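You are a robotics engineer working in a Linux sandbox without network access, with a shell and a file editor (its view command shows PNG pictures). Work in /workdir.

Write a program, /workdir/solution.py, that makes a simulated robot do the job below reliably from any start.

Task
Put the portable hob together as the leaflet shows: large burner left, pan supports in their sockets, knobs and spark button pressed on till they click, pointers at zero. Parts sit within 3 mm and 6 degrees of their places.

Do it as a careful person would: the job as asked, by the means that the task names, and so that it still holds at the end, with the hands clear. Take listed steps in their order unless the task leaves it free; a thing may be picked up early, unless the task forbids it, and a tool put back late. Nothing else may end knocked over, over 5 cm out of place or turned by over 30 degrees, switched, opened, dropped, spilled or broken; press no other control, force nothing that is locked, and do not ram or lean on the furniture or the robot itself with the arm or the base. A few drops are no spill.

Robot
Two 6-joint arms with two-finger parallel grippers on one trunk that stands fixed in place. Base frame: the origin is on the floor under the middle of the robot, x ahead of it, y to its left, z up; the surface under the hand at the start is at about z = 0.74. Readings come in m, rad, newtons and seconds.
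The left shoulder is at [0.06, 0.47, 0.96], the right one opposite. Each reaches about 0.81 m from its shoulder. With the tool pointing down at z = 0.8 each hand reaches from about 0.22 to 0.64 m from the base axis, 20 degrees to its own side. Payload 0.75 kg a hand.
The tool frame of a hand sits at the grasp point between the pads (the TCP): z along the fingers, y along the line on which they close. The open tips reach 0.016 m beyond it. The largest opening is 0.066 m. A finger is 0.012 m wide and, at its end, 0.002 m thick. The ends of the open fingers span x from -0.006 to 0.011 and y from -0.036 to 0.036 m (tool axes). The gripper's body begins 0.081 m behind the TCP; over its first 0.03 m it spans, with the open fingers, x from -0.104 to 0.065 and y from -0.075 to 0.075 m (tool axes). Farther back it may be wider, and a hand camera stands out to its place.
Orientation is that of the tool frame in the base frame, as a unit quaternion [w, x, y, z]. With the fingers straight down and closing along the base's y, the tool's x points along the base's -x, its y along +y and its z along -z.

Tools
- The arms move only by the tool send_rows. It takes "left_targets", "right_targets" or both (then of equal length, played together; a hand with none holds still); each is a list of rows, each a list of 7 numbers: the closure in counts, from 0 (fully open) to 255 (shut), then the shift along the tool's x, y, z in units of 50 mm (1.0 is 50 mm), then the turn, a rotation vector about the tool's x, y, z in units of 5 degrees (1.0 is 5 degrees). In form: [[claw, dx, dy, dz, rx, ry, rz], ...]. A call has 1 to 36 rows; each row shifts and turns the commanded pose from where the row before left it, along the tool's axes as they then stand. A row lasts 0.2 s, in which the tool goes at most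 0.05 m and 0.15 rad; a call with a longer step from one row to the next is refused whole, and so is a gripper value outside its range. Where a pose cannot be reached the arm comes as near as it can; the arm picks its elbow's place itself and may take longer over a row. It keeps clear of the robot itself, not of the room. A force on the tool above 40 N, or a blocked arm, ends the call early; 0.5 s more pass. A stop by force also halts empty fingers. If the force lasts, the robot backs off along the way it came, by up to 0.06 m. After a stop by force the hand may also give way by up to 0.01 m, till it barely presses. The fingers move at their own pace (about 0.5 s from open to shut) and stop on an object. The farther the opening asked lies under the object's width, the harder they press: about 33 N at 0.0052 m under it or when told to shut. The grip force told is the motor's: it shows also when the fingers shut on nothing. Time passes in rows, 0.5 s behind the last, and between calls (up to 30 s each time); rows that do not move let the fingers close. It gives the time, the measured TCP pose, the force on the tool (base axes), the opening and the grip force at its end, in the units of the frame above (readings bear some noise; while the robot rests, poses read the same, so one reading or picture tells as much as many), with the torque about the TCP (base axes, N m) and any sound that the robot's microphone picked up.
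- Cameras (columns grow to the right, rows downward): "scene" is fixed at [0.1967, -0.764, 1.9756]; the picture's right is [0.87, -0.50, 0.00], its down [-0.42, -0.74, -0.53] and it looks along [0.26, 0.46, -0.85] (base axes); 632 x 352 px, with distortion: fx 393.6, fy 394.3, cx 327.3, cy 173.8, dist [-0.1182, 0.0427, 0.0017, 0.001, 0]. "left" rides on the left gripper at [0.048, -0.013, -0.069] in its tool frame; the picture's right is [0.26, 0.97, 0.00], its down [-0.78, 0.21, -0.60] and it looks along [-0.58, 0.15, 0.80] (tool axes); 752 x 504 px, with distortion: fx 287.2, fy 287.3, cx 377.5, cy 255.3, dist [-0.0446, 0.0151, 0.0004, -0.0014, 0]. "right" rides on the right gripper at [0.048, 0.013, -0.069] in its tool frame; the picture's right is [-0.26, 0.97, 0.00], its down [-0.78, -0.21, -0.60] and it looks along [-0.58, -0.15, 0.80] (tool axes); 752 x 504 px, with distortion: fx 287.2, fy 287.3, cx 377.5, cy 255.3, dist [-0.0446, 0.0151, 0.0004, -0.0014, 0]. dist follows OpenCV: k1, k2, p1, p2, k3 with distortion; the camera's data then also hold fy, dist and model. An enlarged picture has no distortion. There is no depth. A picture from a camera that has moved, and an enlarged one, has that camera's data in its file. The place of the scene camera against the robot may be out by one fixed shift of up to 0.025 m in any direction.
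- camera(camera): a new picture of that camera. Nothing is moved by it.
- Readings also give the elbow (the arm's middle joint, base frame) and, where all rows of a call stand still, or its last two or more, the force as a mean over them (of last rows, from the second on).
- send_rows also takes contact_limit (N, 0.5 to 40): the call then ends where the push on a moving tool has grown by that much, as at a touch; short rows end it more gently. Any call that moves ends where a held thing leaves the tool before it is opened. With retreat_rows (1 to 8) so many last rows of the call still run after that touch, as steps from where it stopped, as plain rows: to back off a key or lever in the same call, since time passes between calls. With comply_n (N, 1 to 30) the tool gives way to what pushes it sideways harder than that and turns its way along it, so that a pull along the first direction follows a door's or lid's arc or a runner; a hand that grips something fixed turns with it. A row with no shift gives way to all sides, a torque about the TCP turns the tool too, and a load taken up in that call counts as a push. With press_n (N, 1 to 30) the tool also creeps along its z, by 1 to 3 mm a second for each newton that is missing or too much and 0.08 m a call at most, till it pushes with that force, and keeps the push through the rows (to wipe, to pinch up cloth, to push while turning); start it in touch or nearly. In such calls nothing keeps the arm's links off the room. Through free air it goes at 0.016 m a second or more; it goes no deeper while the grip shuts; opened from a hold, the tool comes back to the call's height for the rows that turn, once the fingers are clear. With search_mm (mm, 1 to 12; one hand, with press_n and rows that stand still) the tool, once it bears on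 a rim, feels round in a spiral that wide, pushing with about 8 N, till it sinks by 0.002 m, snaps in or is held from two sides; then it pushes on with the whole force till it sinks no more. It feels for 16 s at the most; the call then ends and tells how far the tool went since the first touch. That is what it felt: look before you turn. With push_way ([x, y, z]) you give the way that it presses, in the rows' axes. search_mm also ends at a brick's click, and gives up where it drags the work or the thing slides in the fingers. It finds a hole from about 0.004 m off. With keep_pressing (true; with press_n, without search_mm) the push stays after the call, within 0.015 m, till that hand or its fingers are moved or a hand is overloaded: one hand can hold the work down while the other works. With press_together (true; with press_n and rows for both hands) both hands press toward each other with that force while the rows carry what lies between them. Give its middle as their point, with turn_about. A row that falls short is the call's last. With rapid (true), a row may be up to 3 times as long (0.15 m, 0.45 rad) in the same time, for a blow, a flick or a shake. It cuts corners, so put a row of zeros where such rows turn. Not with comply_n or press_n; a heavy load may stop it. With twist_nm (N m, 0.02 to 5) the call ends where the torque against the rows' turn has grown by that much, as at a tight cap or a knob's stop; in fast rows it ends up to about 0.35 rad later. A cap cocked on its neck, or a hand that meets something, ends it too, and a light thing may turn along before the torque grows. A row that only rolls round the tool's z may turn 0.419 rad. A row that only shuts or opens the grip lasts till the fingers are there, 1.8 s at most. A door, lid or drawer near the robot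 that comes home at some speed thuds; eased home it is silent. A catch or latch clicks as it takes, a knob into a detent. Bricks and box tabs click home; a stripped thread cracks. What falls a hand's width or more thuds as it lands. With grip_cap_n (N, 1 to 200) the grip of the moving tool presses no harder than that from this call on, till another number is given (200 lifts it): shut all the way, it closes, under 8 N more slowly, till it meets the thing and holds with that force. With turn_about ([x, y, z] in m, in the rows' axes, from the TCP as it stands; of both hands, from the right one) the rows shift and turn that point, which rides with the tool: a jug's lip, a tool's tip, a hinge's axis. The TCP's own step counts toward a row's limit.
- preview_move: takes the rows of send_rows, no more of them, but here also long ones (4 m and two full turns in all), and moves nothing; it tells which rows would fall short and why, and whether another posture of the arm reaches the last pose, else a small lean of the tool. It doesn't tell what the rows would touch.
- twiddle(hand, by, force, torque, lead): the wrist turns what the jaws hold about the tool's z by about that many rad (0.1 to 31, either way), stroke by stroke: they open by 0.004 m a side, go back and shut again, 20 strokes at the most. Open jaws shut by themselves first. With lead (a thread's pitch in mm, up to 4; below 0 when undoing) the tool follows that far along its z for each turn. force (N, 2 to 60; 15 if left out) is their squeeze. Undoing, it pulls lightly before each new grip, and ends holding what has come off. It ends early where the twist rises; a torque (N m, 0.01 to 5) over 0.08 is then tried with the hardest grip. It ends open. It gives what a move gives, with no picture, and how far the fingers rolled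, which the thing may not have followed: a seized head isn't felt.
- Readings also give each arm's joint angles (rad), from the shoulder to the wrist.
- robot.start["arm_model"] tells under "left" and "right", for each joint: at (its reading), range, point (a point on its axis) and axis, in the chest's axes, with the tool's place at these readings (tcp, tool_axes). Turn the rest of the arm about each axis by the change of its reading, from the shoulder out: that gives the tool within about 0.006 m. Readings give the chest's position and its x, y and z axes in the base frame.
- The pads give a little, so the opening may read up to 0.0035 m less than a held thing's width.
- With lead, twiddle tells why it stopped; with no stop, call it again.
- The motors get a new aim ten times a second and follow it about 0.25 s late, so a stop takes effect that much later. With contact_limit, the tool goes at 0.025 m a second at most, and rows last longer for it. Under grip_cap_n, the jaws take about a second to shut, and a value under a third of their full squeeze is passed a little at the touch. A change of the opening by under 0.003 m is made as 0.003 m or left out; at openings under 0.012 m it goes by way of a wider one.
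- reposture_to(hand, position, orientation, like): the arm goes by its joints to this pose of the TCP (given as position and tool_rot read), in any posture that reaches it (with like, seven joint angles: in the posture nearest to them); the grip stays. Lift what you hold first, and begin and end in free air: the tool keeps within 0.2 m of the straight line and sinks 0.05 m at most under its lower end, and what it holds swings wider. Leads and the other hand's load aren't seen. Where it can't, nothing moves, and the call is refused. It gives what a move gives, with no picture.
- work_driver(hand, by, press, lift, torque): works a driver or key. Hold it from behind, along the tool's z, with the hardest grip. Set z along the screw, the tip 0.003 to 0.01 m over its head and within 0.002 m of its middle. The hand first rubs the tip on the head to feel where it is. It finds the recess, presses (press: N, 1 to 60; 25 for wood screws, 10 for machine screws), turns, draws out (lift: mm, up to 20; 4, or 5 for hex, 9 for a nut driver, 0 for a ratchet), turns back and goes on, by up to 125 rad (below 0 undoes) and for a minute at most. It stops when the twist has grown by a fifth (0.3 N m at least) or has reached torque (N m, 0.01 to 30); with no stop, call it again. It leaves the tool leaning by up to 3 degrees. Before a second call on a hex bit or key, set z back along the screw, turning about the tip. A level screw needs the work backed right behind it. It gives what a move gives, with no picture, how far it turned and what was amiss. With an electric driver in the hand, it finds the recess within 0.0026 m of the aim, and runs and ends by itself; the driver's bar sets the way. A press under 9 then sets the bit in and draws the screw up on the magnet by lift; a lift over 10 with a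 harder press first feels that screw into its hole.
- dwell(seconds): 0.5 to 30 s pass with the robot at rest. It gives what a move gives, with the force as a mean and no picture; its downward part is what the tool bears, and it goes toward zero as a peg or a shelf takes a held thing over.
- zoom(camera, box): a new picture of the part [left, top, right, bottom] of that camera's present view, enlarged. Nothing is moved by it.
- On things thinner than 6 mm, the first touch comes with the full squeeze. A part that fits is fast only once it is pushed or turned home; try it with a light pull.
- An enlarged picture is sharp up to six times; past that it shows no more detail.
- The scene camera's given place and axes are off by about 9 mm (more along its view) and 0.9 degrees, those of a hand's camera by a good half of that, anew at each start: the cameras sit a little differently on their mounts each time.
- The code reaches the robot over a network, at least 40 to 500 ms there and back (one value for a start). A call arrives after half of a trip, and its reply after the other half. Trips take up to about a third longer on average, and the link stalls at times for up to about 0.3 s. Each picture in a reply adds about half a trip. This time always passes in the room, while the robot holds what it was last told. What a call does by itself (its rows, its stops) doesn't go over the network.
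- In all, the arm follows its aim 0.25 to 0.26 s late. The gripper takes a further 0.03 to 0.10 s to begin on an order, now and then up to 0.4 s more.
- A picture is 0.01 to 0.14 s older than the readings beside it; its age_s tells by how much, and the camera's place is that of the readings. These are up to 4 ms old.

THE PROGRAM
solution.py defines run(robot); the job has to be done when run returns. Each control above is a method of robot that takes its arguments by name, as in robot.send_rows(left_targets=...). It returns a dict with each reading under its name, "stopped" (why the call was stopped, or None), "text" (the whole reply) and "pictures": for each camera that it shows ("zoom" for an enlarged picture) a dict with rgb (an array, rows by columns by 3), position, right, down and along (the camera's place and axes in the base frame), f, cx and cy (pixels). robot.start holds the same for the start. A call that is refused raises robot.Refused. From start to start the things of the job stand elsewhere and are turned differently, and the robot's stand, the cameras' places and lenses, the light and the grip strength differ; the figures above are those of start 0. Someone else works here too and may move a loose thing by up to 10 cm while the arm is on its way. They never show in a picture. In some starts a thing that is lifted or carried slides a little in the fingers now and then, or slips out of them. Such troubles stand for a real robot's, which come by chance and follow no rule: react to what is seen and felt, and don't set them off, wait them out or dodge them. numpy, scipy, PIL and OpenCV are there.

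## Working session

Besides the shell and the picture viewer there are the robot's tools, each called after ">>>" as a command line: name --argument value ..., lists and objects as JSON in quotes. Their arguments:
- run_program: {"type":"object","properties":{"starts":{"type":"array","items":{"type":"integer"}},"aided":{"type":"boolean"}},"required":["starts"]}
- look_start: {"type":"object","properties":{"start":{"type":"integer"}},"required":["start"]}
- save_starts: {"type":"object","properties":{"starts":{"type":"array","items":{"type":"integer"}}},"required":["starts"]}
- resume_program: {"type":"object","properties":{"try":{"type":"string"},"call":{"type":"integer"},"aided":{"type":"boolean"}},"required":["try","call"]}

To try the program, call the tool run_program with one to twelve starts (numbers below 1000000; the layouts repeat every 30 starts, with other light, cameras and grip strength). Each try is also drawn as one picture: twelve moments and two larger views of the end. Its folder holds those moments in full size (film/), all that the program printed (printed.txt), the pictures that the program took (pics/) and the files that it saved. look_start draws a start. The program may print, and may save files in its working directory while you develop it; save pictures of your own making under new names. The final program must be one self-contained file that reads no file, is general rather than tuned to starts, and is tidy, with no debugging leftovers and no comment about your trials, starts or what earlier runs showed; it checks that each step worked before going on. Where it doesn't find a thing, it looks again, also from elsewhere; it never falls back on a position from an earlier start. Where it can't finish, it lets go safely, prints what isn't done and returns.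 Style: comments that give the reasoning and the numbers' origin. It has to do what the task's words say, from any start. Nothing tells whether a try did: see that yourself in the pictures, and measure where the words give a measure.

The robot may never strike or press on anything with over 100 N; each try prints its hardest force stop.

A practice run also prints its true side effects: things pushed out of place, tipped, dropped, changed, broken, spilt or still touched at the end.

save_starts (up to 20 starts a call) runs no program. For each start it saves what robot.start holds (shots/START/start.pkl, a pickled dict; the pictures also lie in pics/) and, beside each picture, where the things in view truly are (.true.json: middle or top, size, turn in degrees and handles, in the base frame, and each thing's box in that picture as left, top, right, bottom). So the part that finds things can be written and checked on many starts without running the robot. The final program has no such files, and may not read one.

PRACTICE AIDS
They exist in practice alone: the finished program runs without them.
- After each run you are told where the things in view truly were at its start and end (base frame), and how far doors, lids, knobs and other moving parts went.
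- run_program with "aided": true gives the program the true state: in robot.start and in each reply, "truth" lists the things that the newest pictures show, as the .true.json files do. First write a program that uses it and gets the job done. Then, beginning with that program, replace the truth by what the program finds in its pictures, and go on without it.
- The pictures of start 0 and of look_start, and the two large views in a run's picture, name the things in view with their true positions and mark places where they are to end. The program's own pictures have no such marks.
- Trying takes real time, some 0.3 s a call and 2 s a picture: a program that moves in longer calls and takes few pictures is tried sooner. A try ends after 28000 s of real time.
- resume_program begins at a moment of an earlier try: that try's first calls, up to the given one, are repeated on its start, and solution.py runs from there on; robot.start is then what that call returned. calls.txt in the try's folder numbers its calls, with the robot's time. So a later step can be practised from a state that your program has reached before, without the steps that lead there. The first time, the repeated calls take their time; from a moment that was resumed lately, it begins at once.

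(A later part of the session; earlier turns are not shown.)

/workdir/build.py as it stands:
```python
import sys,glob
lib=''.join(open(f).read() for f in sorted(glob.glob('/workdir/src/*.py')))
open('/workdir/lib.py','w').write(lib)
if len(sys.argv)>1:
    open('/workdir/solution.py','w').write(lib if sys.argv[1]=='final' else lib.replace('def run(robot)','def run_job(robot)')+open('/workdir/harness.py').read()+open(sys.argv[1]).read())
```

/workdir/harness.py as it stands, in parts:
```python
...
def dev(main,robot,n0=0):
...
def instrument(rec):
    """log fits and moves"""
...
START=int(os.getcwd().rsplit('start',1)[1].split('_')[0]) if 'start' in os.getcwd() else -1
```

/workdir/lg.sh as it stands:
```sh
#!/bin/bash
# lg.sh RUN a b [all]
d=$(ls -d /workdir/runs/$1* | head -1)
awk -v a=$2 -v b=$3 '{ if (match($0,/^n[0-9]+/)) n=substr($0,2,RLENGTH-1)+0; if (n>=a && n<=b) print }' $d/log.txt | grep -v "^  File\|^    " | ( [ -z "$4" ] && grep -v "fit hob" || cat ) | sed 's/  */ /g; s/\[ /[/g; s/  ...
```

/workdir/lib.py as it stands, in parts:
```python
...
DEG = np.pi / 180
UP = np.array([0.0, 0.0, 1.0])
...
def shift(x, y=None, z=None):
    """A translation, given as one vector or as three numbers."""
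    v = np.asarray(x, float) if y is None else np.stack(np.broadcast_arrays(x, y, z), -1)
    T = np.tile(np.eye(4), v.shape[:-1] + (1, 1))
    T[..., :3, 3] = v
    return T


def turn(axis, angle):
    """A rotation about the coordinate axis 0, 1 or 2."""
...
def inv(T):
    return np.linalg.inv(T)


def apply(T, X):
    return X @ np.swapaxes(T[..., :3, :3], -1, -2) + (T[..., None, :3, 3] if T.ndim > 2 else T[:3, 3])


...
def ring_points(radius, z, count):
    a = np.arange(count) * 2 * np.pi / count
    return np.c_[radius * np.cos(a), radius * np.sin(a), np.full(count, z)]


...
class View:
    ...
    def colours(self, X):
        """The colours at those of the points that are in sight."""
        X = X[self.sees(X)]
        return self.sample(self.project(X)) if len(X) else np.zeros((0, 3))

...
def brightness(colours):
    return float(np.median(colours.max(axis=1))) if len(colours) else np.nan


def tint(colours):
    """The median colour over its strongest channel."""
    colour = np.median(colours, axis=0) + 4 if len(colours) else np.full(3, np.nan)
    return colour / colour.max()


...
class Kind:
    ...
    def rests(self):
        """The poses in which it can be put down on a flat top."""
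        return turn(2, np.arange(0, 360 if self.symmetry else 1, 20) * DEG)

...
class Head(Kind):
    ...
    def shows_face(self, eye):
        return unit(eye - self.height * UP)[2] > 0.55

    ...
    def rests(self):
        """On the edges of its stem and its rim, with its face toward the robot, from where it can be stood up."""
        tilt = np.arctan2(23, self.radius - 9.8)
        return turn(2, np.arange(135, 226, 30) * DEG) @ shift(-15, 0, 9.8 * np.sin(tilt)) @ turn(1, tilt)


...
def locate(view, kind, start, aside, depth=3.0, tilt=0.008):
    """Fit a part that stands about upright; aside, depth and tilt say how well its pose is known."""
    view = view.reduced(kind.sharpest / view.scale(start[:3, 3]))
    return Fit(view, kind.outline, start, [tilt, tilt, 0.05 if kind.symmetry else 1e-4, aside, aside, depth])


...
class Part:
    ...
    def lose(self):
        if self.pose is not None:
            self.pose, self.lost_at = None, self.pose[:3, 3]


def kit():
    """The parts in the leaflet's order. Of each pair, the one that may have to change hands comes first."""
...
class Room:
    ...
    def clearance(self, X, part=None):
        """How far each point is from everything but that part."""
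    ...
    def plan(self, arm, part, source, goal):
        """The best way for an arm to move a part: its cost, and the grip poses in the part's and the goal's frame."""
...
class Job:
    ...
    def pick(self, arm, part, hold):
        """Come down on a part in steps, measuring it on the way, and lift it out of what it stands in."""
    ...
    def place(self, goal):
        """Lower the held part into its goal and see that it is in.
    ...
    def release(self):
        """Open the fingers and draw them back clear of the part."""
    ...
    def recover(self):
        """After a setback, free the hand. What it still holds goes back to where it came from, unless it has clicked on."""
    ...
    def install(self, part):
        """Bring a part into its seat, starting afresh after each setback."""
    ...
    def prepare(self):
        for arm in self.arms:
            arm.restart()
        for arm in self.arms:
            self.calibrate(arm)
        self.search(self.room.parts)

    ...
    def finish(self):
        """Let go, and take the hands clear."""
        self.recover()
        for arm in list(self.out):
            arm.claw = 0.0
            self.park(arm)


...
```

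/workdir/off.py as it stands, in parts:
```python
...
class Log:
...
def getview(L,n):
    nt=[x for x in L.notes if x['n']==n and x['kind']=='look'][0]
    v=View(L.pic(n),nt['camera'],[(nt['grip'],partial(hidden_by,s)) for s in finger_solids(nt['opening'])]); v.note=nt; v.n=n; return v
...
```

```bash
cd /workdir && cat > xlie.py <<'EOF'

def lay(job,part,rng):
    """development only: puts a head down on its side somewhere"""
    room=job.room
    for k in range(60):
        X=np.r_[rng.uniform(-130,70),rng.uniform(-170,170),0]
        az=rng.uniform(0,6.28) if k>25 or rng.random()<.4 else rng.normal(0,.7)
        goal=shift(X)@turn(2,az-135*DEG)@part.kind.rests()[0]
        body=apply(room.hob@goal,np.vstack([ring_points(part.kind.radius,28,12),ring_points(9,2,6)]))
        if room.clearance(body+4*UP,part).min()<2: continue
        c,start,end,arm=min(((*room.plan(arm,part,part.pose,room.hob@goal),arm) for arm in job.arms),key=lambda w:w[0])
        if c>12: continue
        print('LAYING',part.name,X.round(),'az',round(az/DEG),'cost %.1f'%c,'lean %.0f'%(np.arccos(-start[2,2])/DEG))
        job.pick(arm,part,start); job.place(goal@end@inv(start)); job.release(); return True
def main(robot):
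    rng=np.random.default_rng(START+SEED); st=instrument(robot)
    job=Job(robot); job.prepare()
    for part in job.room.parts[:4]:
        for k in range(2 if isinstance(part.kind,Head) else 1):
            if isinstance(part.kind,Head):
                try: lay(job,part,rng)
                except Setback as e: print('LAY FAILED',e); job.recover()
                if part.pose is not None: part.pose=shift(*rng.normal(0,30,2),0)@part.pose; part.lose()
            try: job.install(part); print('INSTALLED',part.name)
            except Setback as e: print('SKIPPED',part.name,e); break
    job.finish()
SEED=0
def run(robot): dev(main,robot)
EOF
python build.py xlie.py
```

```text
(no output)
```

>>> run_program --starts '[0,1,2,3]' --aided true

```text
start 0: the program ran to its end; ended at 2668 s after 1323 calls; force stops 0; side effects: none; picture: runs/025_start0/film.png
truly, at the start (base frame, m): portable hob middle [0.561, -0.106, 0.776], turned -87.0 degrees; drip liner middle [0.457, 0.29, 0.755], turned -89.0 degrees; large burner head middle [0.575, 0.168, 0.765], turned -89.0 degrees; large flame ring middle [0.567, -0.358, 0.756], turned -90.0 degrees; large burner cap middle [0.479, -0.358, 0.754], turned -90.0 degrees; pan support middle [0.442, -0.482, 0.779], turned -90.0 degrees; drip liner middle [0.617, 0.294, 0.755], turned -89.0 degrees; small burner head middle [0.66, 0.17, 0.765], turned -89.0 degrees; small flame ring middle [0.402, -0.358, 0.756], turned -90.0 degrees; small burner cap middle [0.649, -0.358, 0.754], turned -90.0 degrees; pan support middle [0.612, -0.482, 0.779], turned -90.0 degrees; hob knob middle [0.5, 0.161, 0.761], turned -64.0 degrees; hob knob middle [0.405, 0.159, 0.761], turned -129.0 degrees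; spark button middle [0.452, 0.2, 0.757], turned -179.0 degrees; drip liner board middle [0.538, 0.247, 0.752], turned -89.0 degrees; pan support board middle [0.527, -0.44, 0.744], turned -90.0 degrees
truly, at the end (base frame, m): portable hob middle [0.561, -0.106, 0.776], turned -87.0 degrees; drip liner middle [0.416, 0.205, 0.765], turned -102.0 degrees; large burner head middle [0.583, -0.015, 0.814], turned -111.0 degrees; large flame ring middle [0.567, -0.358, 0.756], turned -90.0 degrees; large burner cap middle [0.479, -0.358, 0.754], turned -90.0 degrees; pan support middle [0.442, -0.482, 0.779], turned -90.0 degrees; drip liner middle [0.584, -0.015, 0.804], turned -86.0 degrees; small burner head middle [0.592, -0.194, 0.814], turned 7.0 degrees; small flame ring middle [0.402, -0.358, 0.756], turned -90.0 degrees; small burner cap middle [0.649, -0.358, 0.754], turned -90.0 degrees; pan support middle [0.612, -0.482, 0.779], turned -90.0 degrees; hob knob middle [0.501, 0.161, 0.761], turned -64.0 degrees; hob knob middle [0.4, 0.145, 0.761], turned -101.0 degrees; spark button middle [0.449, 0.179, 0.757], turned -166.0 degrees; pan support board middle [0.527, -0.44, 0.744], turned -90.0 degrees; drip liner board middle [0.539, 0.247, 0.752], turned -89.0 degrees
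calls 1323 cpu 823

start 1: the program ran to its end; ended at 2618 s after 1286 calls; force stops 0; side effects: none; picture: runs/025_start1/film.png
truly, at the start (base frame, m): portable hob middle [0.526, -0.106, 0.776], turned -92.0 degrees; drip liner middle [0.468, 0.318, 0.755], turned -90.0 degrees; large burner head middle [0.584, 0.194, 0.765], turned -90.0 degrees; large flame ring middle [0.567, -0.358, 0.756], turned -90.0 degrees; large burner cap middle [0.479, -0.358, 0.754], turned -90.0 degrees; pan support middle [0.442, -0.482, 0.779], turned -90.0 degrees; drip liner middle [0.628, 0.319, 0.755], turned -90.0 degrees; small burner head middle [0.669, 0.195, 0.765], turned -90.0 degrees; small flame ring middle [0.402, -0.358, 0.756], turned -90.0 degrees; small burner cap middle [0.649, -0.358, 0.754], turned -90.0 degrees; pan support middle [0.612, -0.482, 0.779], turned -90.0 degrees; hob knob middle [0.509, 0.189, 0.761], turned -65.0 degrees; hob knob middle [0.414, 0.188, 0.761], turned -130.0 degrees; spark button middle [0.461, 0.228, 0.757], turned -180.0 degrees; drip liner board middle [0.548, 0.274, 0.752], turned -90.0 degrees; pan support board middle [0.527, -0.44, 0.744], turned -90.0 degrees
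truly, at the end (base frame, m): portable hob middle [0.526, -0.106, 0.776], turned -92.0 degrees; drip liner middle [0.497, 0.306, 0.755], turned -106.0 degrees; large burner head middle [0.555, -0.018, 0.814], turned 119.0 degrees; large flame ring middle [0.567, -0.358, 0.756], turned -90.0 degrees; large burner cap middle [0.479, -0.358, 0.754], turned -90.0 degrees; pan support middle [0.442, -0.482, 0.779], turned -90.0 degrees; drip liner middle [0.554, -0.017, 0.804], turned -97.0 degrees; small burner head middle [0.549, -0.197, 0.814], turned -26.0 degrees; small flame ring middle [0.402, -0.358, 0.756], turned -90.0 degrees; small burner cap middle [0.649, -0.358, 0.754], turned -90.0 degrees; pan support middle [0.612, -0.482, 0.779], turned -90.0 degrees; hob knob middle [0.514, 0.184, 0.761], turned -64.0 degrees; hob knob middle [0.419, 0.183, 0.761], turned -129.0 degrees; spark button middle [0.467, 0.223, 0.757], turned -179.0 degrees; pan support board middle [0.527, -0.44, 0.744], turned -90.0 degrees; drip liner board middle [0.554, 0.27, 0.752], turned -89.0 degrees
calls 1286 cpu 807

start 2: the program ran to its end; ended at 3168 s after 1473 calls; force stops 0; side effects: none; picture: runs/025_start2/film.png
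truly, at the start (base frame, m): portable hob middle [0.558, -0.109, 0.776], turned -89.0 degrees; drip liner middle [0.459, 0.292, 0.755], turned -86.0 degrees; large burner head middle [0.582, 0.175, 0.765], turned -86.0 degrees; large flame ring middle [0.567, -0.358, 0.756], turned -90.0 degrees; large burner cap middle [0.479, -0.358, 0.754], turned -90.0 degrees; pan support middle [0.442, -0.482, 0.779], turned -90.0 degrees; drip liner middle [0.619, 0.302, 0.755], turned -86.0 degrees; small burner head middle [0.667, 0.18, 0.765], turned -86.0 degrees; small flame ring middle [0.402, -0.358, 0.756], turned -90.0 degrees; small burner cap middle [0.649, -0.358, 0.754], turned -90.0 degrees; pan support middle [0.612, -0.482, 0.779], turned -90.0 degrees; hob knob middle [0.507, 0.165, 0.761], turned -61.0 degrees; hob knob middle [0.412, 0.159, 0.761], turned -126.0 degrees; spark button middle [0.457, 0.202, 0.757], turned -176.0 degrees; drip liner board middle [0.542, 0.252, 0.752], turned -86.0 degrees; pan support board middle [0.527, -0.44, 0.744], turned -90.0 degrees
truly, at the end (base frame, m): portable hob middle [0.558, -0.109, 0.776], turned -89.0 degrees; drip liner middle [0.394, 0.266, 0.755], turned -75.0 degrees; large burner head middle [0.583, -0.019, 0.814], turned -16.0 degrees; large flame ring middle [0.567, -0.358, 0.756], turned -90.0 degrees; large burner cap middle [0.479, -0.358, 0.754], turned -90.0 degrees; pan support middle [0.442, -0.482, 0.779], turned -90.0 degrees; drip liner middle [0.582, -0.019, 0.804], turned -84.0 degrees; small burner head middle [0.378, -0.017, 0.756], turned 93.0 degrees; small flame ring middle [0.402, -0.358, 0.756], turned -90.0 degrees; small burner cap middle [0.649, -0.358, 0.754], turned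 -90.0 degrees; pan support middle [0.612, -0.482, 0.779], turned -90.0 degrees; hob knob middle [0.507, 0.165, 0.761], turned -61.0 degrees; hob knob middle [0.413, 0.159, 0.761], turned -126.0 degrees; spark button middle [0.457, 0.202, 0.757], turned -176.0 degrees; pan support board middle [0.527, -0.44, 0.744], turned -90.0 degrees; drip liner board middle [0.542, 0.252, 0.752], turned -86.0 degrees
calls 1473 cpu 989

start 3: the program ran to its end; ended at 2746 s after 1302 calls; force stops 0; side effects: none; picture: runs/025_start3/film.png
truly, at the start (base frame, m): portable hob middle [0.572, -0.106, 0.776], turned -88.0 degrees; drip liner middle [0.472, 0.307, 0.755], turned -87.0 degrees; large burner head middle [0.593, 0.187, 0.765], turned -87.0 degrees; large flame ring middle [0.567, -0.358, 0.756], turned -90.0 degrees; large burner cap middle [0.479, -0.358, 0.754], turned -90.0 degrees; pan support middle [0.442, -0.482, 0.779], turned -90.0 degrees; drip liner middle [0.632, 0.314, 0.755], turned -87.0 degrees; small burner head middle [0.678, 0.192, 0.765], turned -87.0 degrees; small flame ring middle [0.402, -0.358, 0.756], turned -90.0 degrees; small burner cap middle [0.649, -0.358, 0.754], turned -90.0 degrees; pan support middle [0.612, -0.482, 0.779], turned -90.0 degrees; hob knob middle [0.518, 0.179, 0.761], turned -62.0 degrees; hob knob middle [0.424, 0.174, 0.761], turned -127.0 degrees; spark button middle [0.469, 0.216, 0.757], turned -177.0 degrees; drip liner board middle [0.554, 0.266, 0.752], turned -87.0 degrees; pan support board middle [0.527, -0.44, 0.744], turned -90.0 degrees
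truly, at the end (base frame, m): portable hob middle [0.572, -0.106, 0.776], turned -88.0 degrees; drip liner middle [0.461, 0.283, 0.755], turned -93.0 degrees; large burner head middle [0.594, -0.016, 0.814], turned -112.0 degrees; large flame ring middle [0.567, -0.358, 0.756], turned -90.0 degrees; large burner cap middle [0.479, -0.358, 0.754], turned -90.0 degrees; pan support middle [0.442, -0.482, 0.779], turned -90.0 degrees; drip liner middle [0.596, -0.015, 0.804], turned -80.0 degrees; small burner head middle [0.602, -0.195, 0.814], turned -156.0 degrees; small flame ring middle [0.402, -0.358, 0.756], turned -90.0 degrees; small burner cap middle [0.649, -0.358, 0.754], turned -90.0 degrees; pan support middle [0.612, -0.482, 0.779], turned -90.0 degrees; hob knob middle [0.518, 0.179, 0.761], turned -62.0 degrees; hob knob middle [0.423, 0.174, 0.761], turned -127.0 degrees; spark button middle [0.469, 0.217, 0.757], turned -177.0 degrees; pan support board middle [0.527, -0.44, 0.744], turned -90.0 degrees; drip liner board middle [0.554, 0.266, 0.752], turned -87.0 degrees
calls 1302 cpu 813
```

```bash
cd /workdir; grep -v "  mv\|  fit\|  held\|opening" runs/025_start1/log.txt | sed 's/  */ /g; s/\[ /[/g' | head -60 | cut -c1-170
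```

```text
n4 t7 GO_OVER right [500. -60. 797.] True
n18 t45 CAL right [-0. -0.16 -0.06 -1.42 -0.71 -2.82 0.26 -0.01 -0.29 0.2 ] [-0. -0.01 -0.57] [-0.08 0.21 0.01] [5.32 -1.57 4.57] [0. 0. -0.04 557.83 -112.55 797. ]
n20 t54 GO_OVER left [558. -113. 797.] True
n34 t89 CAL left [0.23 -0.28 -0.16 -1.72 0.02 2.49 0.46 -0.52 -0.11 0.28] [7.58 -0.43 -1.45] [-0.32 0.18 0.21] [2.16 4.29 6.69] [0. 0. -0.04 557.83 -112.55 797. ]
n36 t93 stock [('right drip liner', [477.0, 315.0, 746.0], 0), ('small burner head', [679.0, 188.0, 746.0], 0), ('large burner head', [593.0, 188.0, 746.0], 0), ('right k
n38 t112 stock [('left drip liner', [637.0, 314.0, 746.0], 0)]
n41 t128 stock [('large flame ring', [572.0, -360.0, 746.0], 0), ('small flame ring', [406.0, -359.0, 746.0], 0), ('large burner cap', [484.0, -358.0, 746.0], 0), ('small
CHECKPOINT 41
n41 t128 SEATED? right drip liner False [522.6 -51. 0. ]
n41 t128 ROUTE right drip liner left az 45 lean 43 bot -> az -12 lean 43 bot [-120. 45. 0.]
right drip liner: it does not go in
n109 t252 GO_OVER left [476. 312. 797.] True
n110 t252 stock [('right drip liner', [478.0, 314.0, 746.0], 0)]
n111 t255 GO_OVER left [478. 314. 753.] True
n113 t261 GO_OVER left [478. 314. 753.] True
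n115 t267 GO_OVER left [478. 314. 753.] True
n116 t267 SURVEY right drip liner [112, 114, 116] guess [478. 314. 753.] tilt 0 az 0 -> [477. 313. 756.] tilt 0 az 0 | true (array([468., 317., 755.]), 0)
n116 t267 SEATED? right drip liner False [521.3 -47.5 0. ]
n116 t267 ROUTE right drip liner left az 45 lean 43 bot -> az -12 lean 43 bot [-120. 45. 0.]
right drip liner: it does not go in
n183 t384 GO_OVER left [477. 311. 797.] True
n184 t384 stock [('right drip liner', [479.0, 312.0, 746.0], 0)]
n185 t388 GO_OVER left [479. 312. 753.] True
n187 t394 GO_OVER left [479. 312. 753.] True
n189 t400 GO_OVER left [479. 312. 753.] True
n190 t400 SURVEY right drip liner [186, 188, 190] guess [479. 312. 753.] tilt 0 az 0 -> [478. 311. 756.] tilt 0 az 0 | true (array([468., 315., 755.]), 0)
n190 t400 SEATED? right drip liner False [519.3 -47.6 0. ]
n190 t400 ROUTE right drip liner left az 40 lean 43 bot -> az -12 lean 43 bot [-120. 45. 0.]
right drip liner: it does not go in
n257 t518 GO_OVER left [479. 307. 797.] True
n258 t518 stock [('right drip liner', [481.0, 308.0, 746.0], 0)]
n259 t522 GO_OVER left [481. 308. 753.] True
n261 t528 GO_OVER left [481. 308. 753.] True
n263 t534 GO_OVER left [481. 308. 753.] True
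n264 t534 SURVEY right drip liner [260, 262, 264] guess [481. 308. 753.] tilt 0 az 0 -> [480. 307. 757.] tilt 0 az 0 | true (array([471., 311., 755.]), 0)
n264 t534 SEATED? right drip liner False [515.1 -47.5 0. ]
n264 t534 ROUTE right drip liner left az 40 lean 43 bot -> az -12 lean 43 bot [-120. 45. 0.]
right drip liner: it does not go in
n331 t652 GO_OVER left [477. 304. 797.] True
n332 t652 stock [('right drip liner', [477.0, 303.0, 746.0], 0)]
n333 t656 GO_OVER left [477. 303. 753.] True
n335 t661 GO_OVER left [477. 303. 753.] True
n337 t668 GO_OVER left [477. 303. 753.] True
n338 t668 SURVEY right drip liner [334, 336, 338] guess [477. 303. 753.] tilt 0 az 0 -> [476. 303. 756.] tilt 0 az 0 | true (array([468., 307., 755.]), 0)
n338 t668 SEATED? right drip liner False [511.5 -47.7 0. ]
n338 t668 ROUTE right drip liner left az 40 lean 43 bot -> az -12 lean 43 bot [-120. 45. 0.]
right drip liner: it does not go in
n407 t792 GO_OVER left [475. 301. 797.] True
n408 t792 stock [('right drip liner', [472.0, 300.0, 746.0], 0)]
n409 t796 GO_OVER left [472. 300. 753.] True
n411 t803 GO_OVER left [472. 300. 753.] True
n413 t809 GO_OVER left [472. 300. 753.] True
n414 t809 SURVEY right drip liner [410, 412, 414] guess [472. 300. 753.] tilt 0 az 0 -> [472. 299. 756.] tilt 0 az 0 | true (array([463., 303., 755.]), 0)
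n414 t809 SEATED? right drip liner False [508.4 -47.9 0. ]
n414 t809 ROUTE right drip liner left az 40 lean 43 bot -> az -12 lean 43 bot [-120. 45. 0.]
right drip liner: it does not go in
n481 t930 GO_OVER left [470. 297. 797.] True
n482 t930 stock [('right drip liner', [467.0, 295.0, 746.0], 0)]
n483 t933 GO_OVER left [467. 295. 753.] True
n485 t939 GO_OVER left [467. 295. 753.] True
```

```bash
cd /workdir && for s in 0 1 2 3; do echo == $s; awk '/LAYING|LAY FAILED/{f=1} f' runs/025_start$s/log.txt | grep -v "  mv\|  fit\|  held\|opening\|held vs\|GO_OVER\|CHECKP\|stock \[\]" | sed 's/  */ /g; s/\[ /[/g; s/ burner head//' | cut -c1-175 | head -42; done
```

```text
== 0
LAYING small [-6. 168. 0.] az 38 cost 4.9 lean 37
n1110 t2144 SURVEY small [1106, 1108, 1110] guess [569. 59. 813.] tilt 64 az 27 -> [571. 60. 814.] tilt 61 az 28 | true (array([577., 58., 813.]), 61)
n1110 t2144 SEATED? small False [247. 8.8 0. ]
n1110 t2144 ROUTE small left az -51 lean 23 top -> az-103 lean 11 top [-105.51 148.88 8.66]
n1130 t2204 SEATED? small False [261.2 8.4 0. ]
n1130 t2204 ROUTE small right az 15 lean 40 bot -> az 68 lean 22 top [0. -90. 0.5]
n1151 t2243 SEATED? small True [0.6 -0.1 0. ]
INSTALLED small
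LAYING small [-7. -160. 0.] az 4 cost 6.5 lean 56
n1182 t2316 SURVEY small [1178, 1180, 1182] guess [578. -264. 813.] tilt 61 az 7 -> [580. -262. 813.] tilt 61 az 7 | true (array([587., -265., 813.]), 61)
n1182 t2316 SEATED? small False [74.4 7.2 0. ]
n1182 t2316 ROUTE small right az 178 lean 5 bot -> az 83 lean 56 top [0. -90. 0.5]
n1203 t2365 SEATED? small True [0.7 0.1 0. ]
INSTALLED small
LAYING large [-114. 52. 0.] az 253 cost 11.6 lean 62
n1235 t2447 SURVEY large [1231, 1233, 1235] guess [459. -53. 813.] tilt 49 az -121 -> [460. -53. 814.] tilt 49 az -121 | true (array([467., -55., 814.]), 49)
n1235 t2447 SEATED? large False [112.5 5.5 0. ]
n1235 t2447 ROUTE large right az 47 lean 18 bot -> az 33 lean 31 top [0. 90. 0.5]
 call 1242 send_rows stopped in row 8 (right hand): the held thing left the tool; the commanded pose is now the measured one []
large: stopped in row 8 (right hand): the held thing left the tool; the commanded pose is now the measured one
n1247 t2489 stock [('large', [462.0, -51.0, 797.0], 0)]
n1253 t2513 SURVEY large [1249, 1251, 1253] guess [462. -51. 814.] tilt 0 az 0 -> [463. -50. 812.] tilt 0 az 0 | true (array([471., -53., 813.]), 0)
n1253 t2513 SEATED? large False [118.4 -1.7 0. ]
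n1253 t2513 ROUTE large right az 75 lean 28 top -> az 48 lean 28 top [0. 90. 0.5]
n1274 t2560 SEATED? large True [0.6 -0.1 0. ]
INSTALLED large
LAYING large [43. -150. 0.] az 155 cost 3.6 lean 28
n1296 t2598 stock [('large', [622.0, -250.0, 797.0], 0)]
n1302 t2620 SURVEY large [1298, 1300, 1302] guess [622. -250. 814.] tilt 0 az 0 -> [632. -252. 814.] tilt 49 az 165 | true (array([639., -254., 814.]), 49)
n1302 t2620 SEATED? large False [253. 5.3 0. ]
n1302 t2620 ROUTE large right az -5 lean 18 bot -> az 48 lean 31 top [0. 90. 0.5]
n1322 t2661 SEATED? large True [0.3 -0.1 0. ]
INSTALLED large
== 1
LAYING small [-103. -33. 0.] az 94 cost 4.0 lean 22
n1016 t1968 SURVEY small [1012, 1014, 1016] guess [449. -143. 801.] tilt 62 az 97 -> [449. -141. 812.] tilt 61 az 97 | true (array([443., -136., 813.]), 61)
n1016 t1968 SEATED? small False [113.8 7.1 0. ]
n1016 t1968 ROUTE small right az -79 lean 30 bot -> az 83 lean 31 top [0. -90. 0.5]
n1036 t2013 SEATED? small True [0.7 -0.1 0. ]
INSTALLED small
LAYING small [-27. -131. 0.] az -15 cost 3.7 lean 40
n1065 t2086 SURVEY small [1061, 1063, 1065] guess [526. -241. 813.] tilt 61 az -15 -> [526. -240. 813.] tilt 61 az -15 | true (array([521., -236., 813.]), 61)
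n1065 t2086 SEATED? small False [54.2 7.5 0. ]
n1065 t2086 ROUTE small right az 137 lean 25 bot -> az -17 lean 40 top [0. -90. 0.5]
n1086 t2131 SEATED? small True [0.8 -0. 0. ]
INSTALLED small
LAYING large [-122. 10. 0.] az 7 cost 11.2 lean 56
 call 1117 send_rows None ['left hand out of reach, approached as far as the arm can: row 4 (row 4: joint 2 at its end (1 is at the shoulder); short by 0.007 m and 0.017 rad)'
LAY FAILED it does not go in
n1164 t2287 SURVEY large [1160, 1162, 1164] guess [597. 192. 772.] tilt 28 az 92 -> [598. 191. 773.] tilt 28 az 93 | true (array([589., 196., 773.]), 28)
n1164 t2287 SEATED? large False [208.5 -38.5 0. ]
n1164 t2287 ROUTE large left az -12 lean 23 top -> az -37 lean 31 top [0. 90. 0.5]
n1185 t2332 SEATED? large True [0.1 0. 0. ]
INSTALLED large
LAYING large [38. 3. 0.] az 1 cost 11.8 lean 62
n1224 t2420 SURVEY large [1220, 1222, 1224] guess [593. -114. 815.] tilt 48 az -12 -> [593. -115. 814.] tilt 48 az -12 | true (array([587., -110., 814.]), 48)
n1224 t2420 SEATED? large False [91.7 5.4 0. ]
n1224 t2420 ROUTE large right az -6 lean 26 top -> az 133 lean 24 top [-109.39 -155.61 7.52]
 call 1233 send_rows stopped in row 6 (right hand): the held thing left the tool; the commanded pose is now the measured one []
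large: stopped in row 6 (right hand): the held thing left the tool; the commanded pose is now the measured one
n1245 t2504 SURVEY large [1241, 1243, 1245] guess [600. -106. 814.] tilt 49 az 26 -> [599. -105. 814.] tilt 49 az 26 | true (array([594., -101., 814.]), 49)
n1245 t2504 SEATED? large False [91.9 5.7 0. ]
n1245 t2504 ROUTE large right az 66 lean 30 top -> az 144 lean 24 top [-109.39 -155.61 7.52]
n1265 t2579 SEATED? large False [269.5 6.8 0. ]
n1265 t2579 ROUTE large right az -54 lean 22 bot -> az 58 lean 28 top [0. 90. 0.5]
n1285 t2612 SEATED? large True [0.6 -0.1 0. ]
INSTALLED large
== 2
LAYING small [-126. 113. 0.] az 162 cost 3.2 lean 25
n1168 t2249 stock [('right drip liner', [389.0, 274.0, 746.0], 0)]
n1202 t2368 SURVEY small [1198, 1200, 1202] guess [454. 8. 812.] tilt 63 az 164 -> False | true (array([455., 2., 813.]), 62)
n1239 t2500 SURVEY small [1235, 1237, 1239] guess [454. 9. 814.] tilt 62 az 164 -> False | true (array([455., 2., 813.]), 62)
n1361 t2887 stock [('small', [580.0, -4.0, 797.0], 0)]
n1368 t2911 SURVEY small [1364, 1366, 1368] guess [580. -4. 814.] tilt 0 az 0 -> False | true (array([455., 2., 813.]), 62)
SKIPPED small the small burner head could not be fitted
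LAYING large [-128. 111. 0.] az 21 cost 3.7 lean 40
n1402 t3003 SURVEY large [1398, 1400, 1402] guess [451. 5. 813.] tilt 49 az 20 -> [450. 6. 814.] tilt 48 az 20 | true (array([452., -1., 814.]), 49)
n1402 t3003 SEATED? large False [144.8 5.4 0. ]
n1402 t3003 ROUTE large left az -99 lean 14 bot -> az -23 lean 43 top [0. 90. 0.5]
n1423 t3045 SEATED? large True [0.8 0. 0. ]
INSTALLED large
LAYING large [-66. -153. 0.] az 132 cost 3.5 lean 34
n1452 t3119 SURVEY large [1448, 1450, 1452] guess [526. -256. 813.] tilt 49 az 131 -> [526. -255. 814.] tilt 50 az 131 | true (array([523., -263., 814.]), 49)
n1452 t3119 SEATED? large False [259.5 6.1 0. ]
n1452 t3119 ROUTE large right az -32 lean 20 bot -> az 52 lean 31 top [0. 90. 0.5]
n1472 t3161 SEATED? large True [0.5 -0.1 0. ]
INSTALLED large
== 3
LAYING small [-130. 161. 0.] az 113 cost 3.2 lean 28
n1093 t2194 stock [('right drip liner', [454.0, 283.0, 746.0], 0)]
n1102 t2237 SURVEY small [1096, 1098, 1100, 1102] guess [458. 51. 809.] tilt 62 az 108 -> [459. 50. 811.] tilt 62 az 109 | true (array([465., 50., 813.]), 62)
n1102 t2237 SEATED? small False [266.8 6.3 0. ]
n1102 t2237 ROUTE small left az -72 lean 37 bot -> az 14 lean 37 bot [-105.51 148.88 8.66]
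n1124 t2310 SEATED? small False [261.7 6. 0. ]
n1124 t2310 ROUTE small right az 17 lean 37 bot -> az 67 lean 25 top [0. -90. 0.5]
n1145 t2353 SEATED? small True [0.7 0. 0. ]
INSTALLED small
LAYING small [-55. -139. 0.] az 35 cost 3.7 lean 46
n1176 t2433 SURVEY small [1172, 1174, 1176] guess [507. -249. 813.] tilt 61 az 162 -> [507. -250. 812.] tilt 61 az 161 | true (array([512., -250., 813.]), 61)
n1176 t2433 SEATED? small False [96.1 6.7 0. ]
n1176 t2433 ROUTE small right az -20 lean 39 bot -> az 37 lean 22 top [0. -90. 0.5]
n1196 t2483 SEATED? small True [0.7 0. 0. ]
INSTALLED small
LAYING large [-91. 147. 0.] az 88 cost 2.7 lean 22
n1229 t2575 SURVEY large [1225, 1227, 1229] guess [497. 34. 812.] tilt 49 az 87 -> [497. 34. 813.] tilt 49 az 87 | true (array([503., 35., 814.]), 49)
n1229 t2575 SEATED? large False [99.8 4.9 0. ]
n1229 t2575 ROUTE large left az -33 lean 14 bot -> az -33 lean 43 top [0. 90. 0.5]
n1251 t2625 SEATED? large True [0.5 -0.1 0. ]
INSTALLED large
LAYING large [-62. -93. 0.] az 34 cost 4.0 lean 43
n1281 t2698 SURVEY large [1277, 1279, 1281] guess [535. -206. 813.] tilt 48 az 25 -> [535. -206. 814.] tilt 48 az 25 | true (array([539., -206., 814.]), 48)
n1281 t2698 SEATED? large False [206.2 5.4 0. ]
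n1281 t2698 ROUTE large right az-120 lean 7 bot -> az 17 lean 43 top [0. 90. 0.5]
n1301 t2736 SEATED? large True [0.4 -0.2 0. ]
INSTALLED large
```

```bash
cd /workdir && ./lg.sh 025_start0 1235 1243 | cut -c1-170; echo; ./lg.sh 025_start1 1224 1234 | cut -c1-170;  cat ov.py | cut -c1-200 | head -30; ls runs/025_start2/pics | wc -l
```

```text
n1235 t2447 SURVEY large burner head [1231, 1233, 1235] guess [459. -53. 813.] tilt 49 az -121 -> [460. -53. 814.] tilt 49 az -121 | true (array([467., -55., 814.]), 49)
n1235 t2447 SEATED? large burner head False [112.5 5.5 0.]
n1235 t2447 ROUTE large burner head right az 47 lean 18 bot -> az 33 lean 31 top [0. 90. 0.5]
n1236 t2472 mv r 2 by [-28.2 105.6 -82.8] err [-1.1 -0.6 -0.5] dq [0 -3 6 3 -2 0] F [1 0 3] w 65.7
n1237 t2472 fit Head29 sup 0.97 n 139 d [0.2 -0.2 -0.] [-0.2 0.7 0.1]
n1238 t2474 mv r 1 by [2.3 0.3 -17.3] err [-0.7 0.7 -0.3] dq [2 1 0 -1 0 3] F [0 0 2] w 65.7
n1239 t2474 fit Head29 sup 0.96 n 138 d [0.1 0.1 -0.] [-0. 0. 0.1]
n1240 t2476 mv r 1 by [2.7 -1.8 -22.6] err [-0.6 -0.2 0.1] dq [2 -1 2 -6 1 8] F [0 0 2] w 65.7
n1241 t2478 opening (0,) 57.4 33.2
 call 1242 send_rows stopped in row 8 (right hand): the held thing left the tool; the commanded pose is now the measured one []
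large burner head: stopped in row 8 (right hand): the held thing left the tool; the commanded pose is now the measured one

n1224 t2420 SURVEY large burner head [1220, 1222, 1224] guess [593. -114. 815.] tilt 48 az -12 -> [593. -115. 814.] tilt 48 az -12 | true (array([587., -110., 814.]), 48)
n1224 t2420 SEATED? large burner head False [91.7 5.4 0.]
n1224 t2420 ROUTE large burner head right az -6 lean 26 top -> az 133 lean 24 top [-109.39 -155.61 7.52]
n1226 t2462 mv r 2 by [5.1 108.6 -72.4] err [2. 0.3 -0.3] dq [-2 10 -18 2 6 -12] F [1 2 3] w 66.0
n1227 t2462 fit Head29 sup 0.96 n 138 d [-0.1 -0. -0.] [-0. -0.7 -0.1]
n1228 t2464 mv r 1 by [-2. -0.4 -17.9] err [1.9 0.5 1.] dq [-2 11 -26 5 14 -16] F [2 1 2] w 66.0
n1229 t2464 fit Head29 sup 0.97 n 122 d [0. -0. -0.] [-0.1 0.2 0.5]
n1230 t2467 mv r 1 by [-1.5 0.3 -23.5] err [-0.1 -1.5 -2.7] dq [-3 3 1 4 0 -11] F [0 0 2] w 66.0
n1231 t2469 mv r 2 by [0.1 1.5 2.7] err [-0.8 -0.2 0.] dq [0 1 -4 3 7 -7] F [-1 0 1] w 66.0
n1232 t2471 opening (0,) 57.2 32.3
 call 1233 send_rows stopped in row 6 (right hand): the held thing left the tool; the commanded pose is now the measured one []
large burner head: stopped in row 6 (right hand): the held thing left the tool; the commanded pose is now the measured one
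"""python ov.py RUN cols scale n n ... : pictures with the fitted outlines; n may be a:b"""
import sys
from off import *
def overlay(L,n,plain=False):
    im=L.pic(n)['rgb']; im=(255*(im/255.)**.75).astype(np.uint8); y=16
    for nt in L.notes:
        if nt['n']==n and nt['kind']=='fit' and not plain and (not nt['spot'] or nt['support']>.5):
            col=(0,255,255) if 'hob' in nt['name'] else (0,255,0) if nt['support']>.65 else (255,0,255)
            im=draw(im,nt['pix'],col); y+=18; cv2.putText(im,'%s %.2f %d'%(nt['name'],nt['support'],nt['count']),(4,y),0,.55,(255,255,0),1,cv2.LINE_AA)
    cv2.putText(im,str(n),(4,16),0,.6,(255,255,0),2,cv2.LINE_AA); return im
if __name__=='__main__':
    ims=[]
    for a in sys.argv[3:]:
        if 'start' in a: L=Log(a); continue
        if ':' in a: lo,hi=map(int,a.split(':')); ims+=[overlay(L,n) for n in sorted(L.file) if lo<=n<=hi]
        else: ims.append(overlay(L,int(a.rstrip('p')),a.endswith('p')))
    tile(ims,int(sys.argv[1]),scale=float(sys.argv[2]))
1228
```

```bash
cd /workdir && ./lg.sh 025_start2 1160 1203 | grep -v " mv " | cut -c1-170; python ov.py 3 0.6 025_start2 1198 1200 1202 1235 1237 1239 2>&1 | tail -3
```

```text
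n1161 t2232 held Head22 sup 0.90 n 121 d [-0. -0. -0.] [0. 0. -0.1]
n1161 t2232 held vs seat [-0.6 0.2 0.1 1.7 -0.3 0.4]
n1162 t2234 opening (58,) 58.0 0.0
n1164 t2240 GO_OVER left [396. 43. 797.] True
n1165 t2240 stock []
n1167 t2249 GO_OVER left [316. 43. 797.] True
n1168 t2249 stock [('right drip liner', [389.0, 274.0, 746.0], 0)]
n1171 t2262 GO_OVER right [396. -37. 797.] True
n1172 t2262 stock []
n1175 t2275 GO_OVER left [396. 123. 797.] True
n1176 t2275 stock []
n1178 t2284 GO_OVER left [476. 43. 797.] True
n1179 t2284 stock []
n1181 t2294 GO_OVER left [396. 43. 797.] True
n1182 t2294 stock []
n1185 t2312 GO_OVER right [316. -37. 797.] True
n1186 t2312 stock []
n1189 t2324 GO_OVER left [316. 123. 797.] True
n1190 t2324 stock []
n1193 t2339 GO_OVER right [476. -37. 797.] True
n1194 t2339 stock []
n1197 t2353 GO_OVER left [454. 8. 812.] True
n1199 t2360 GO_OVER left [454. 8. 812.] True
n1201 t2368 GO_OVER left [454. 8. 812.] True
n1202 t2368 SURVEY small burner head [1198, 1200, 1202] guess [454. 8. 812.] tilt 63 az 164 -> False | true (array([455., 2., 813.]), 62)
n1203 t2376 GO_OVER left [476. 123. 797.] True
```

```bash
cd /workdir && python ov.py 3 0.6 025_start2 1166p 1179p 1180p 1195p 1198p 1200p 1202p 1235p 1237p 2>&1 | tail -3
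```

```text
(no output)
```

View /workdir/v/m.png

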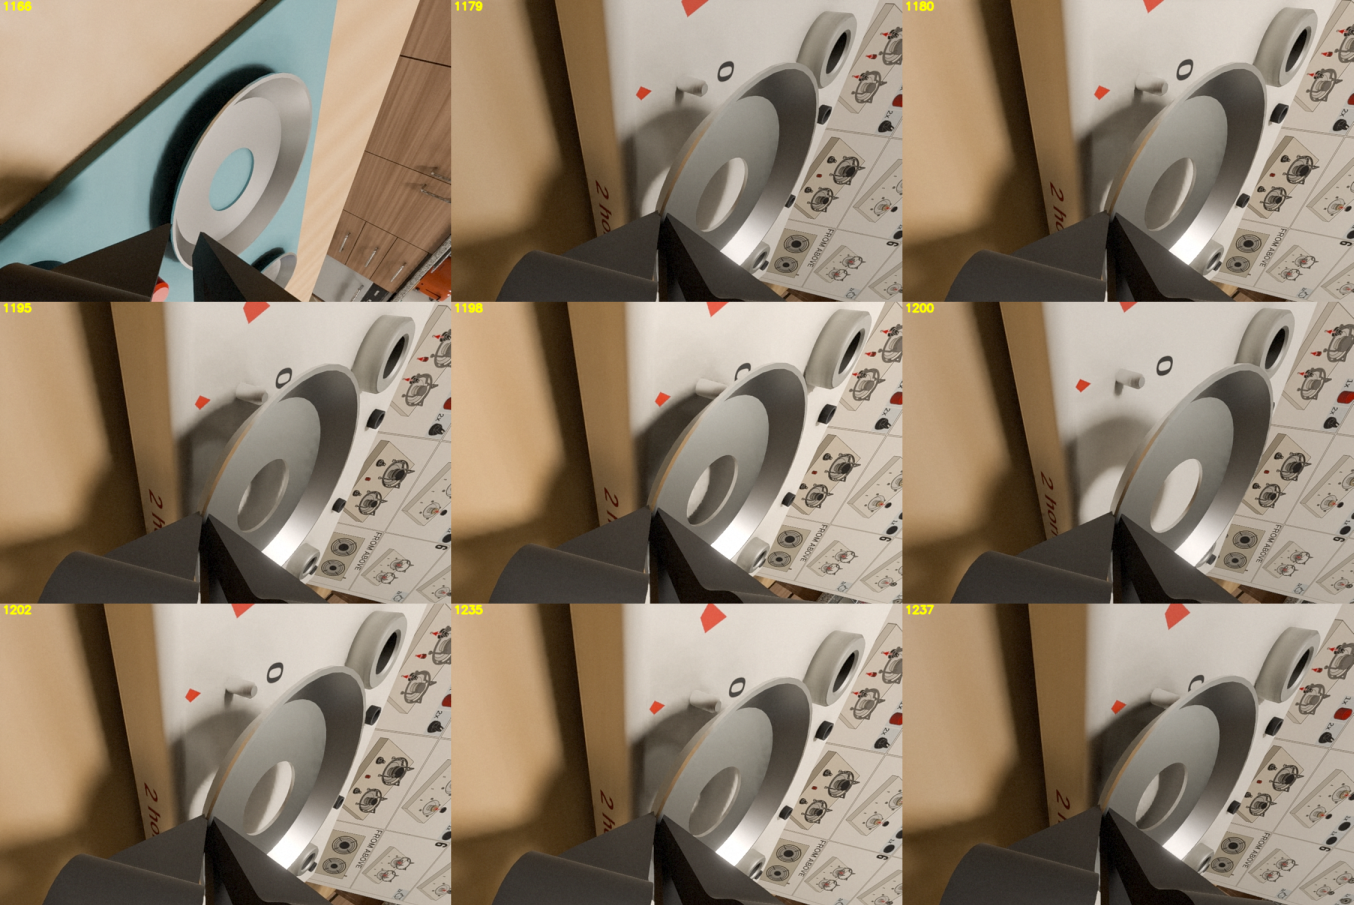

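```bash
cd /workdir && grep -n "file" off.py | cut -c1-220; ls runs/025_start2/pics | tail -3;  ls runs/025_start2/pics | sed -n '20,24p'; grep -n "def getview" -A8 off.py ds.py | cut -c1-200
```

```text
7:        s.files=sorted(glob.glob(s.d+'/pics/*_zoom.png')); zs=[l[0] for l in s.log if l[1]=='zoom']; s.file=dict(zip(zs,s.files[-len(zs):] if zs else []))
9:        p=dict(s.by[n][3]['pictures']['zoom']); p['rgb']=cv2.imread(s.file[n])[...,::-1].copy(); return p
996_zoom.png
998_zoom.json
998_zoom.png
023_zoom.png
027_zoom.json
027_zoom.png
031_zoom.json
031_zoom.png
off.py:35:def getview(L,n):
off.py-36-    nt=[x for x in L.notes if x['n']==n and x['kind']=='look'][0]
off.py-37-    v=View(L.pic(n),nt['camera'],[(nt['grip'],partial(hidden_by,s)) for s in finger_solids(nt['opening'])]); v.note=nt; v.n=n; return v
off.py-38-KINDS={type(p.kind).__name__+str(int(p.kind.radius)):p.kind for p in kit()}
off.py-39-def fitsof(runs,name,spot=False,minsup=0):
off.py-40-    for r in runs:
off.py-41-        for d in sorted(glob.glob('/workdir/runs/'+r+'*')):
off.py-42-            L=Log(d); last={}
off.py-43-            for nt in L.notes:
```

```bash
cd /workdir && sed -i "s#s.files=sorted(glob.glob(s.d+'/pics/\*_zoom.png'))#s.files=sorted(glob.glob(s.d+'/pics/*_zoom.png'),key=lambda f:int(f.split('/')[-1].split('_')[0]))#" off.py && python ov.py 3 0.6 025_start2 1166p 1179p 1180p 1195p 1198p 1200p 1202p 1235p 1237p 2>&1 | tail -3
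```

```text
(no output)
```

View /workdir/v/m.png

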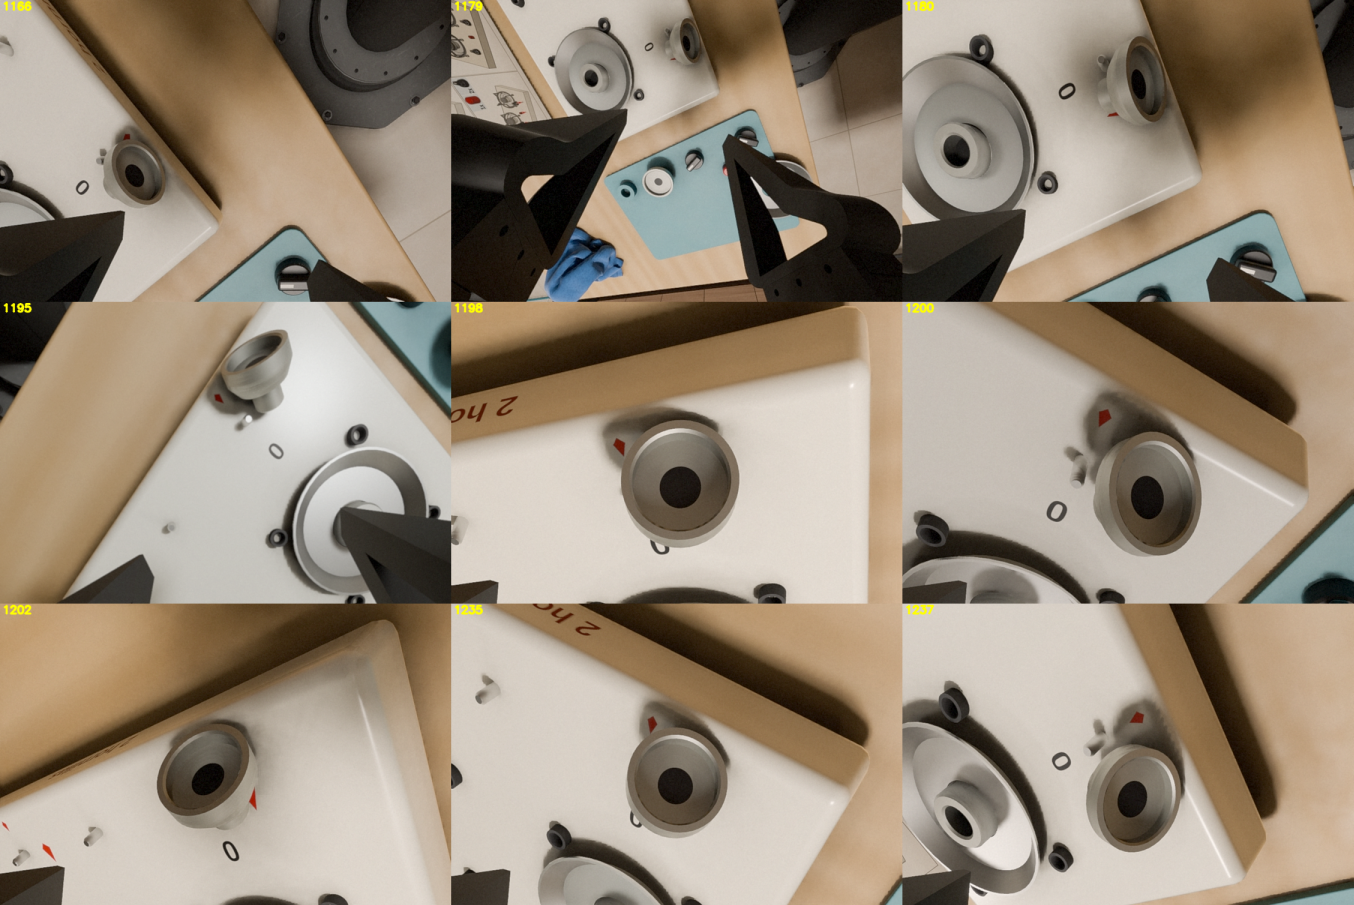

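```bash
cd /workdir && cat > t.py <<'EOF'
from off import *
for run in ('025_start2','025_start0','025_start1','025_start3'):
    L=Log(run)
    for nt in L.notes:
        if nt['kind']=='survey' and 'head' in nt['name']:
            k=PARTS[nt['name']].kind if 'PARTS' in globals() else {p.name:p for p in kit()}[nt['name']].kind
            P=nt['pose'] if nt['pose'] is not None else nt['guess']; out=[]
            for n in nt['views']:
                v=getview(L,n); f=locate(v,k,P,2,2,.03); T=f.pose
                floor,hole=(v.colours(apply(T,ring_points(r,27,12))) for r in (12,3))
                out.append('s%.2f t%.2f h%.2f f%d'%(f.support,tint(floor).min(),brightness(hole)/brightness(floor),k.shows_face(apply(inv(T),v.eye))))
            print(run[-1],nt['name'][0],nt['pose'] is not None,' | '.join(out))
EOF
python t.py 2>&1 | cut -c1-160; python ov.py 3 0.6 025_start0 1237 1239 1244p 025_start1 1227 1229 1235p
```

```text
2 s False s0.96 t0.68 h0.19 f1 | s0.99 t0.66 h0.15 f1 | s0.92 t0.59 h0.06 f1
2 s False s0.97 t0.64 h0.18 f1 | s0.99 t0.62 h0.16 f1 | s0.90 t0.62 h0.13 f1
2 s False s0.23 t0.97 h0.46 f1 | s0.24 t0.93 h0.20 f1 | s0.17 t0.96 h0.06 f1
2 l True s0.99 t0.85 h0.26 f1 | s0.99 t0.81 h0.23 f1 | s0.78 t0.83 h0.31 f0
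2 l True s0.97 t0.90 h0.21 f1 | s0.97 t0.90 h0.20 f1 | s0.92 t0.81 h0.14 f1
0 s True s0.92 t0.93 h0.21 f1 | s0.83 t0.95 h0.40 f0 | s0.93 t0.92 h0.21 f1
0 s True s0.92 t0.94 h0.27 f1 | s0.78 t0.93 h0.32 f0 | s0.77 t0.91 h0.42 f0
0 l True s0.96 t0.78 h0.14 f1 | s0.94 t0.81 h0.11 f1 | s0.94 t0.79 h0.09 f1
0 l True s0.92 t0.99 h0.38 f1 | s0.88 t0.99 h0.40 f1 | s0.94 t0.96 h0.23 f1
0 l True s0.97 t0.92 h0.22 f1 | s0.71 t0.92 h0.27 f0 | s0.97 t0.95 h0.19 f1
1 s True s0.97 t0.95 h0.22 f1 | s0.90 t0.96 h0.24 f1 | s0.96 t0.96 h0.22 f1
1 s True s0.97 t0.94 h0.23 f1 | s0.97 t0.95 h0.26 f1 | s0.72 t0.94 h0.32 f0
1 l True s0.98 t0.99 h0.41 f1 | s1.00 t0.99 h0.67 f1 | s0.99 t0.98 h0.26 f1
1 l True s0.98 t0.97 h0.26 f1 | s0.96 t0.97 h0.25 f1 | s1.00 t0.97 h0.27 f1
1 l True s0.77 t0.99 h0.29 f0 | s0.80 t0.96 h0.36 f0 | s0.80 t0.97 h0.31 f0
3 s True s0.91 t0.71 h0.15 f1 | s0.96 t0.80 h0.23 f1 | s0.92 t0.66 h0.12 f1 | s0.85 t0.78 h0.21 f0
3 s True s0.97 t0.81 h0.20 f1 | s0.96 t0.78 h0.22 f1 | s0.97 t0.82 h0.21 f1
3 l True s0.97 t0.75 h0.18 f1 | s0.94 t0.87 h0.29 f1 | s0.97 t0.80 h0.22 f1
3 l True s0.98 t0.94 h0.24 f1 | s0.96 t0.96 h0.25 f1 | s0.98 t0.93 h0.24 f1Traceback (most recent call last):
  File "/workdir/ov.py", line 16, in <module>
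    else: ims.append(overlay(L,int(a.rstrip('p')),a.endswith('p')))
                     ~~~~~~~^^^^^^^^^^^^^^^^^^^^^^^^^^^^^^^^^^^^^^
  File "/workdir/ov.py", line 5, in overlay
    im=L.pic(n)['rgb']; im=(255*(im/255.)**.75).astype(np.uint8); y=16
       ~~~~~^^^
  File "/workdir/off.py", line 9, in pic
    p=dict(s.by[n][3]['pictures']['zoom']); p['rgb']=cv2.imread(s.file[n])[...,::-1].copy(); return p
           ~~~~~~~~~~~~~~~~~~~~~~^^^^^^^^
KeyError: 'zoom'
```

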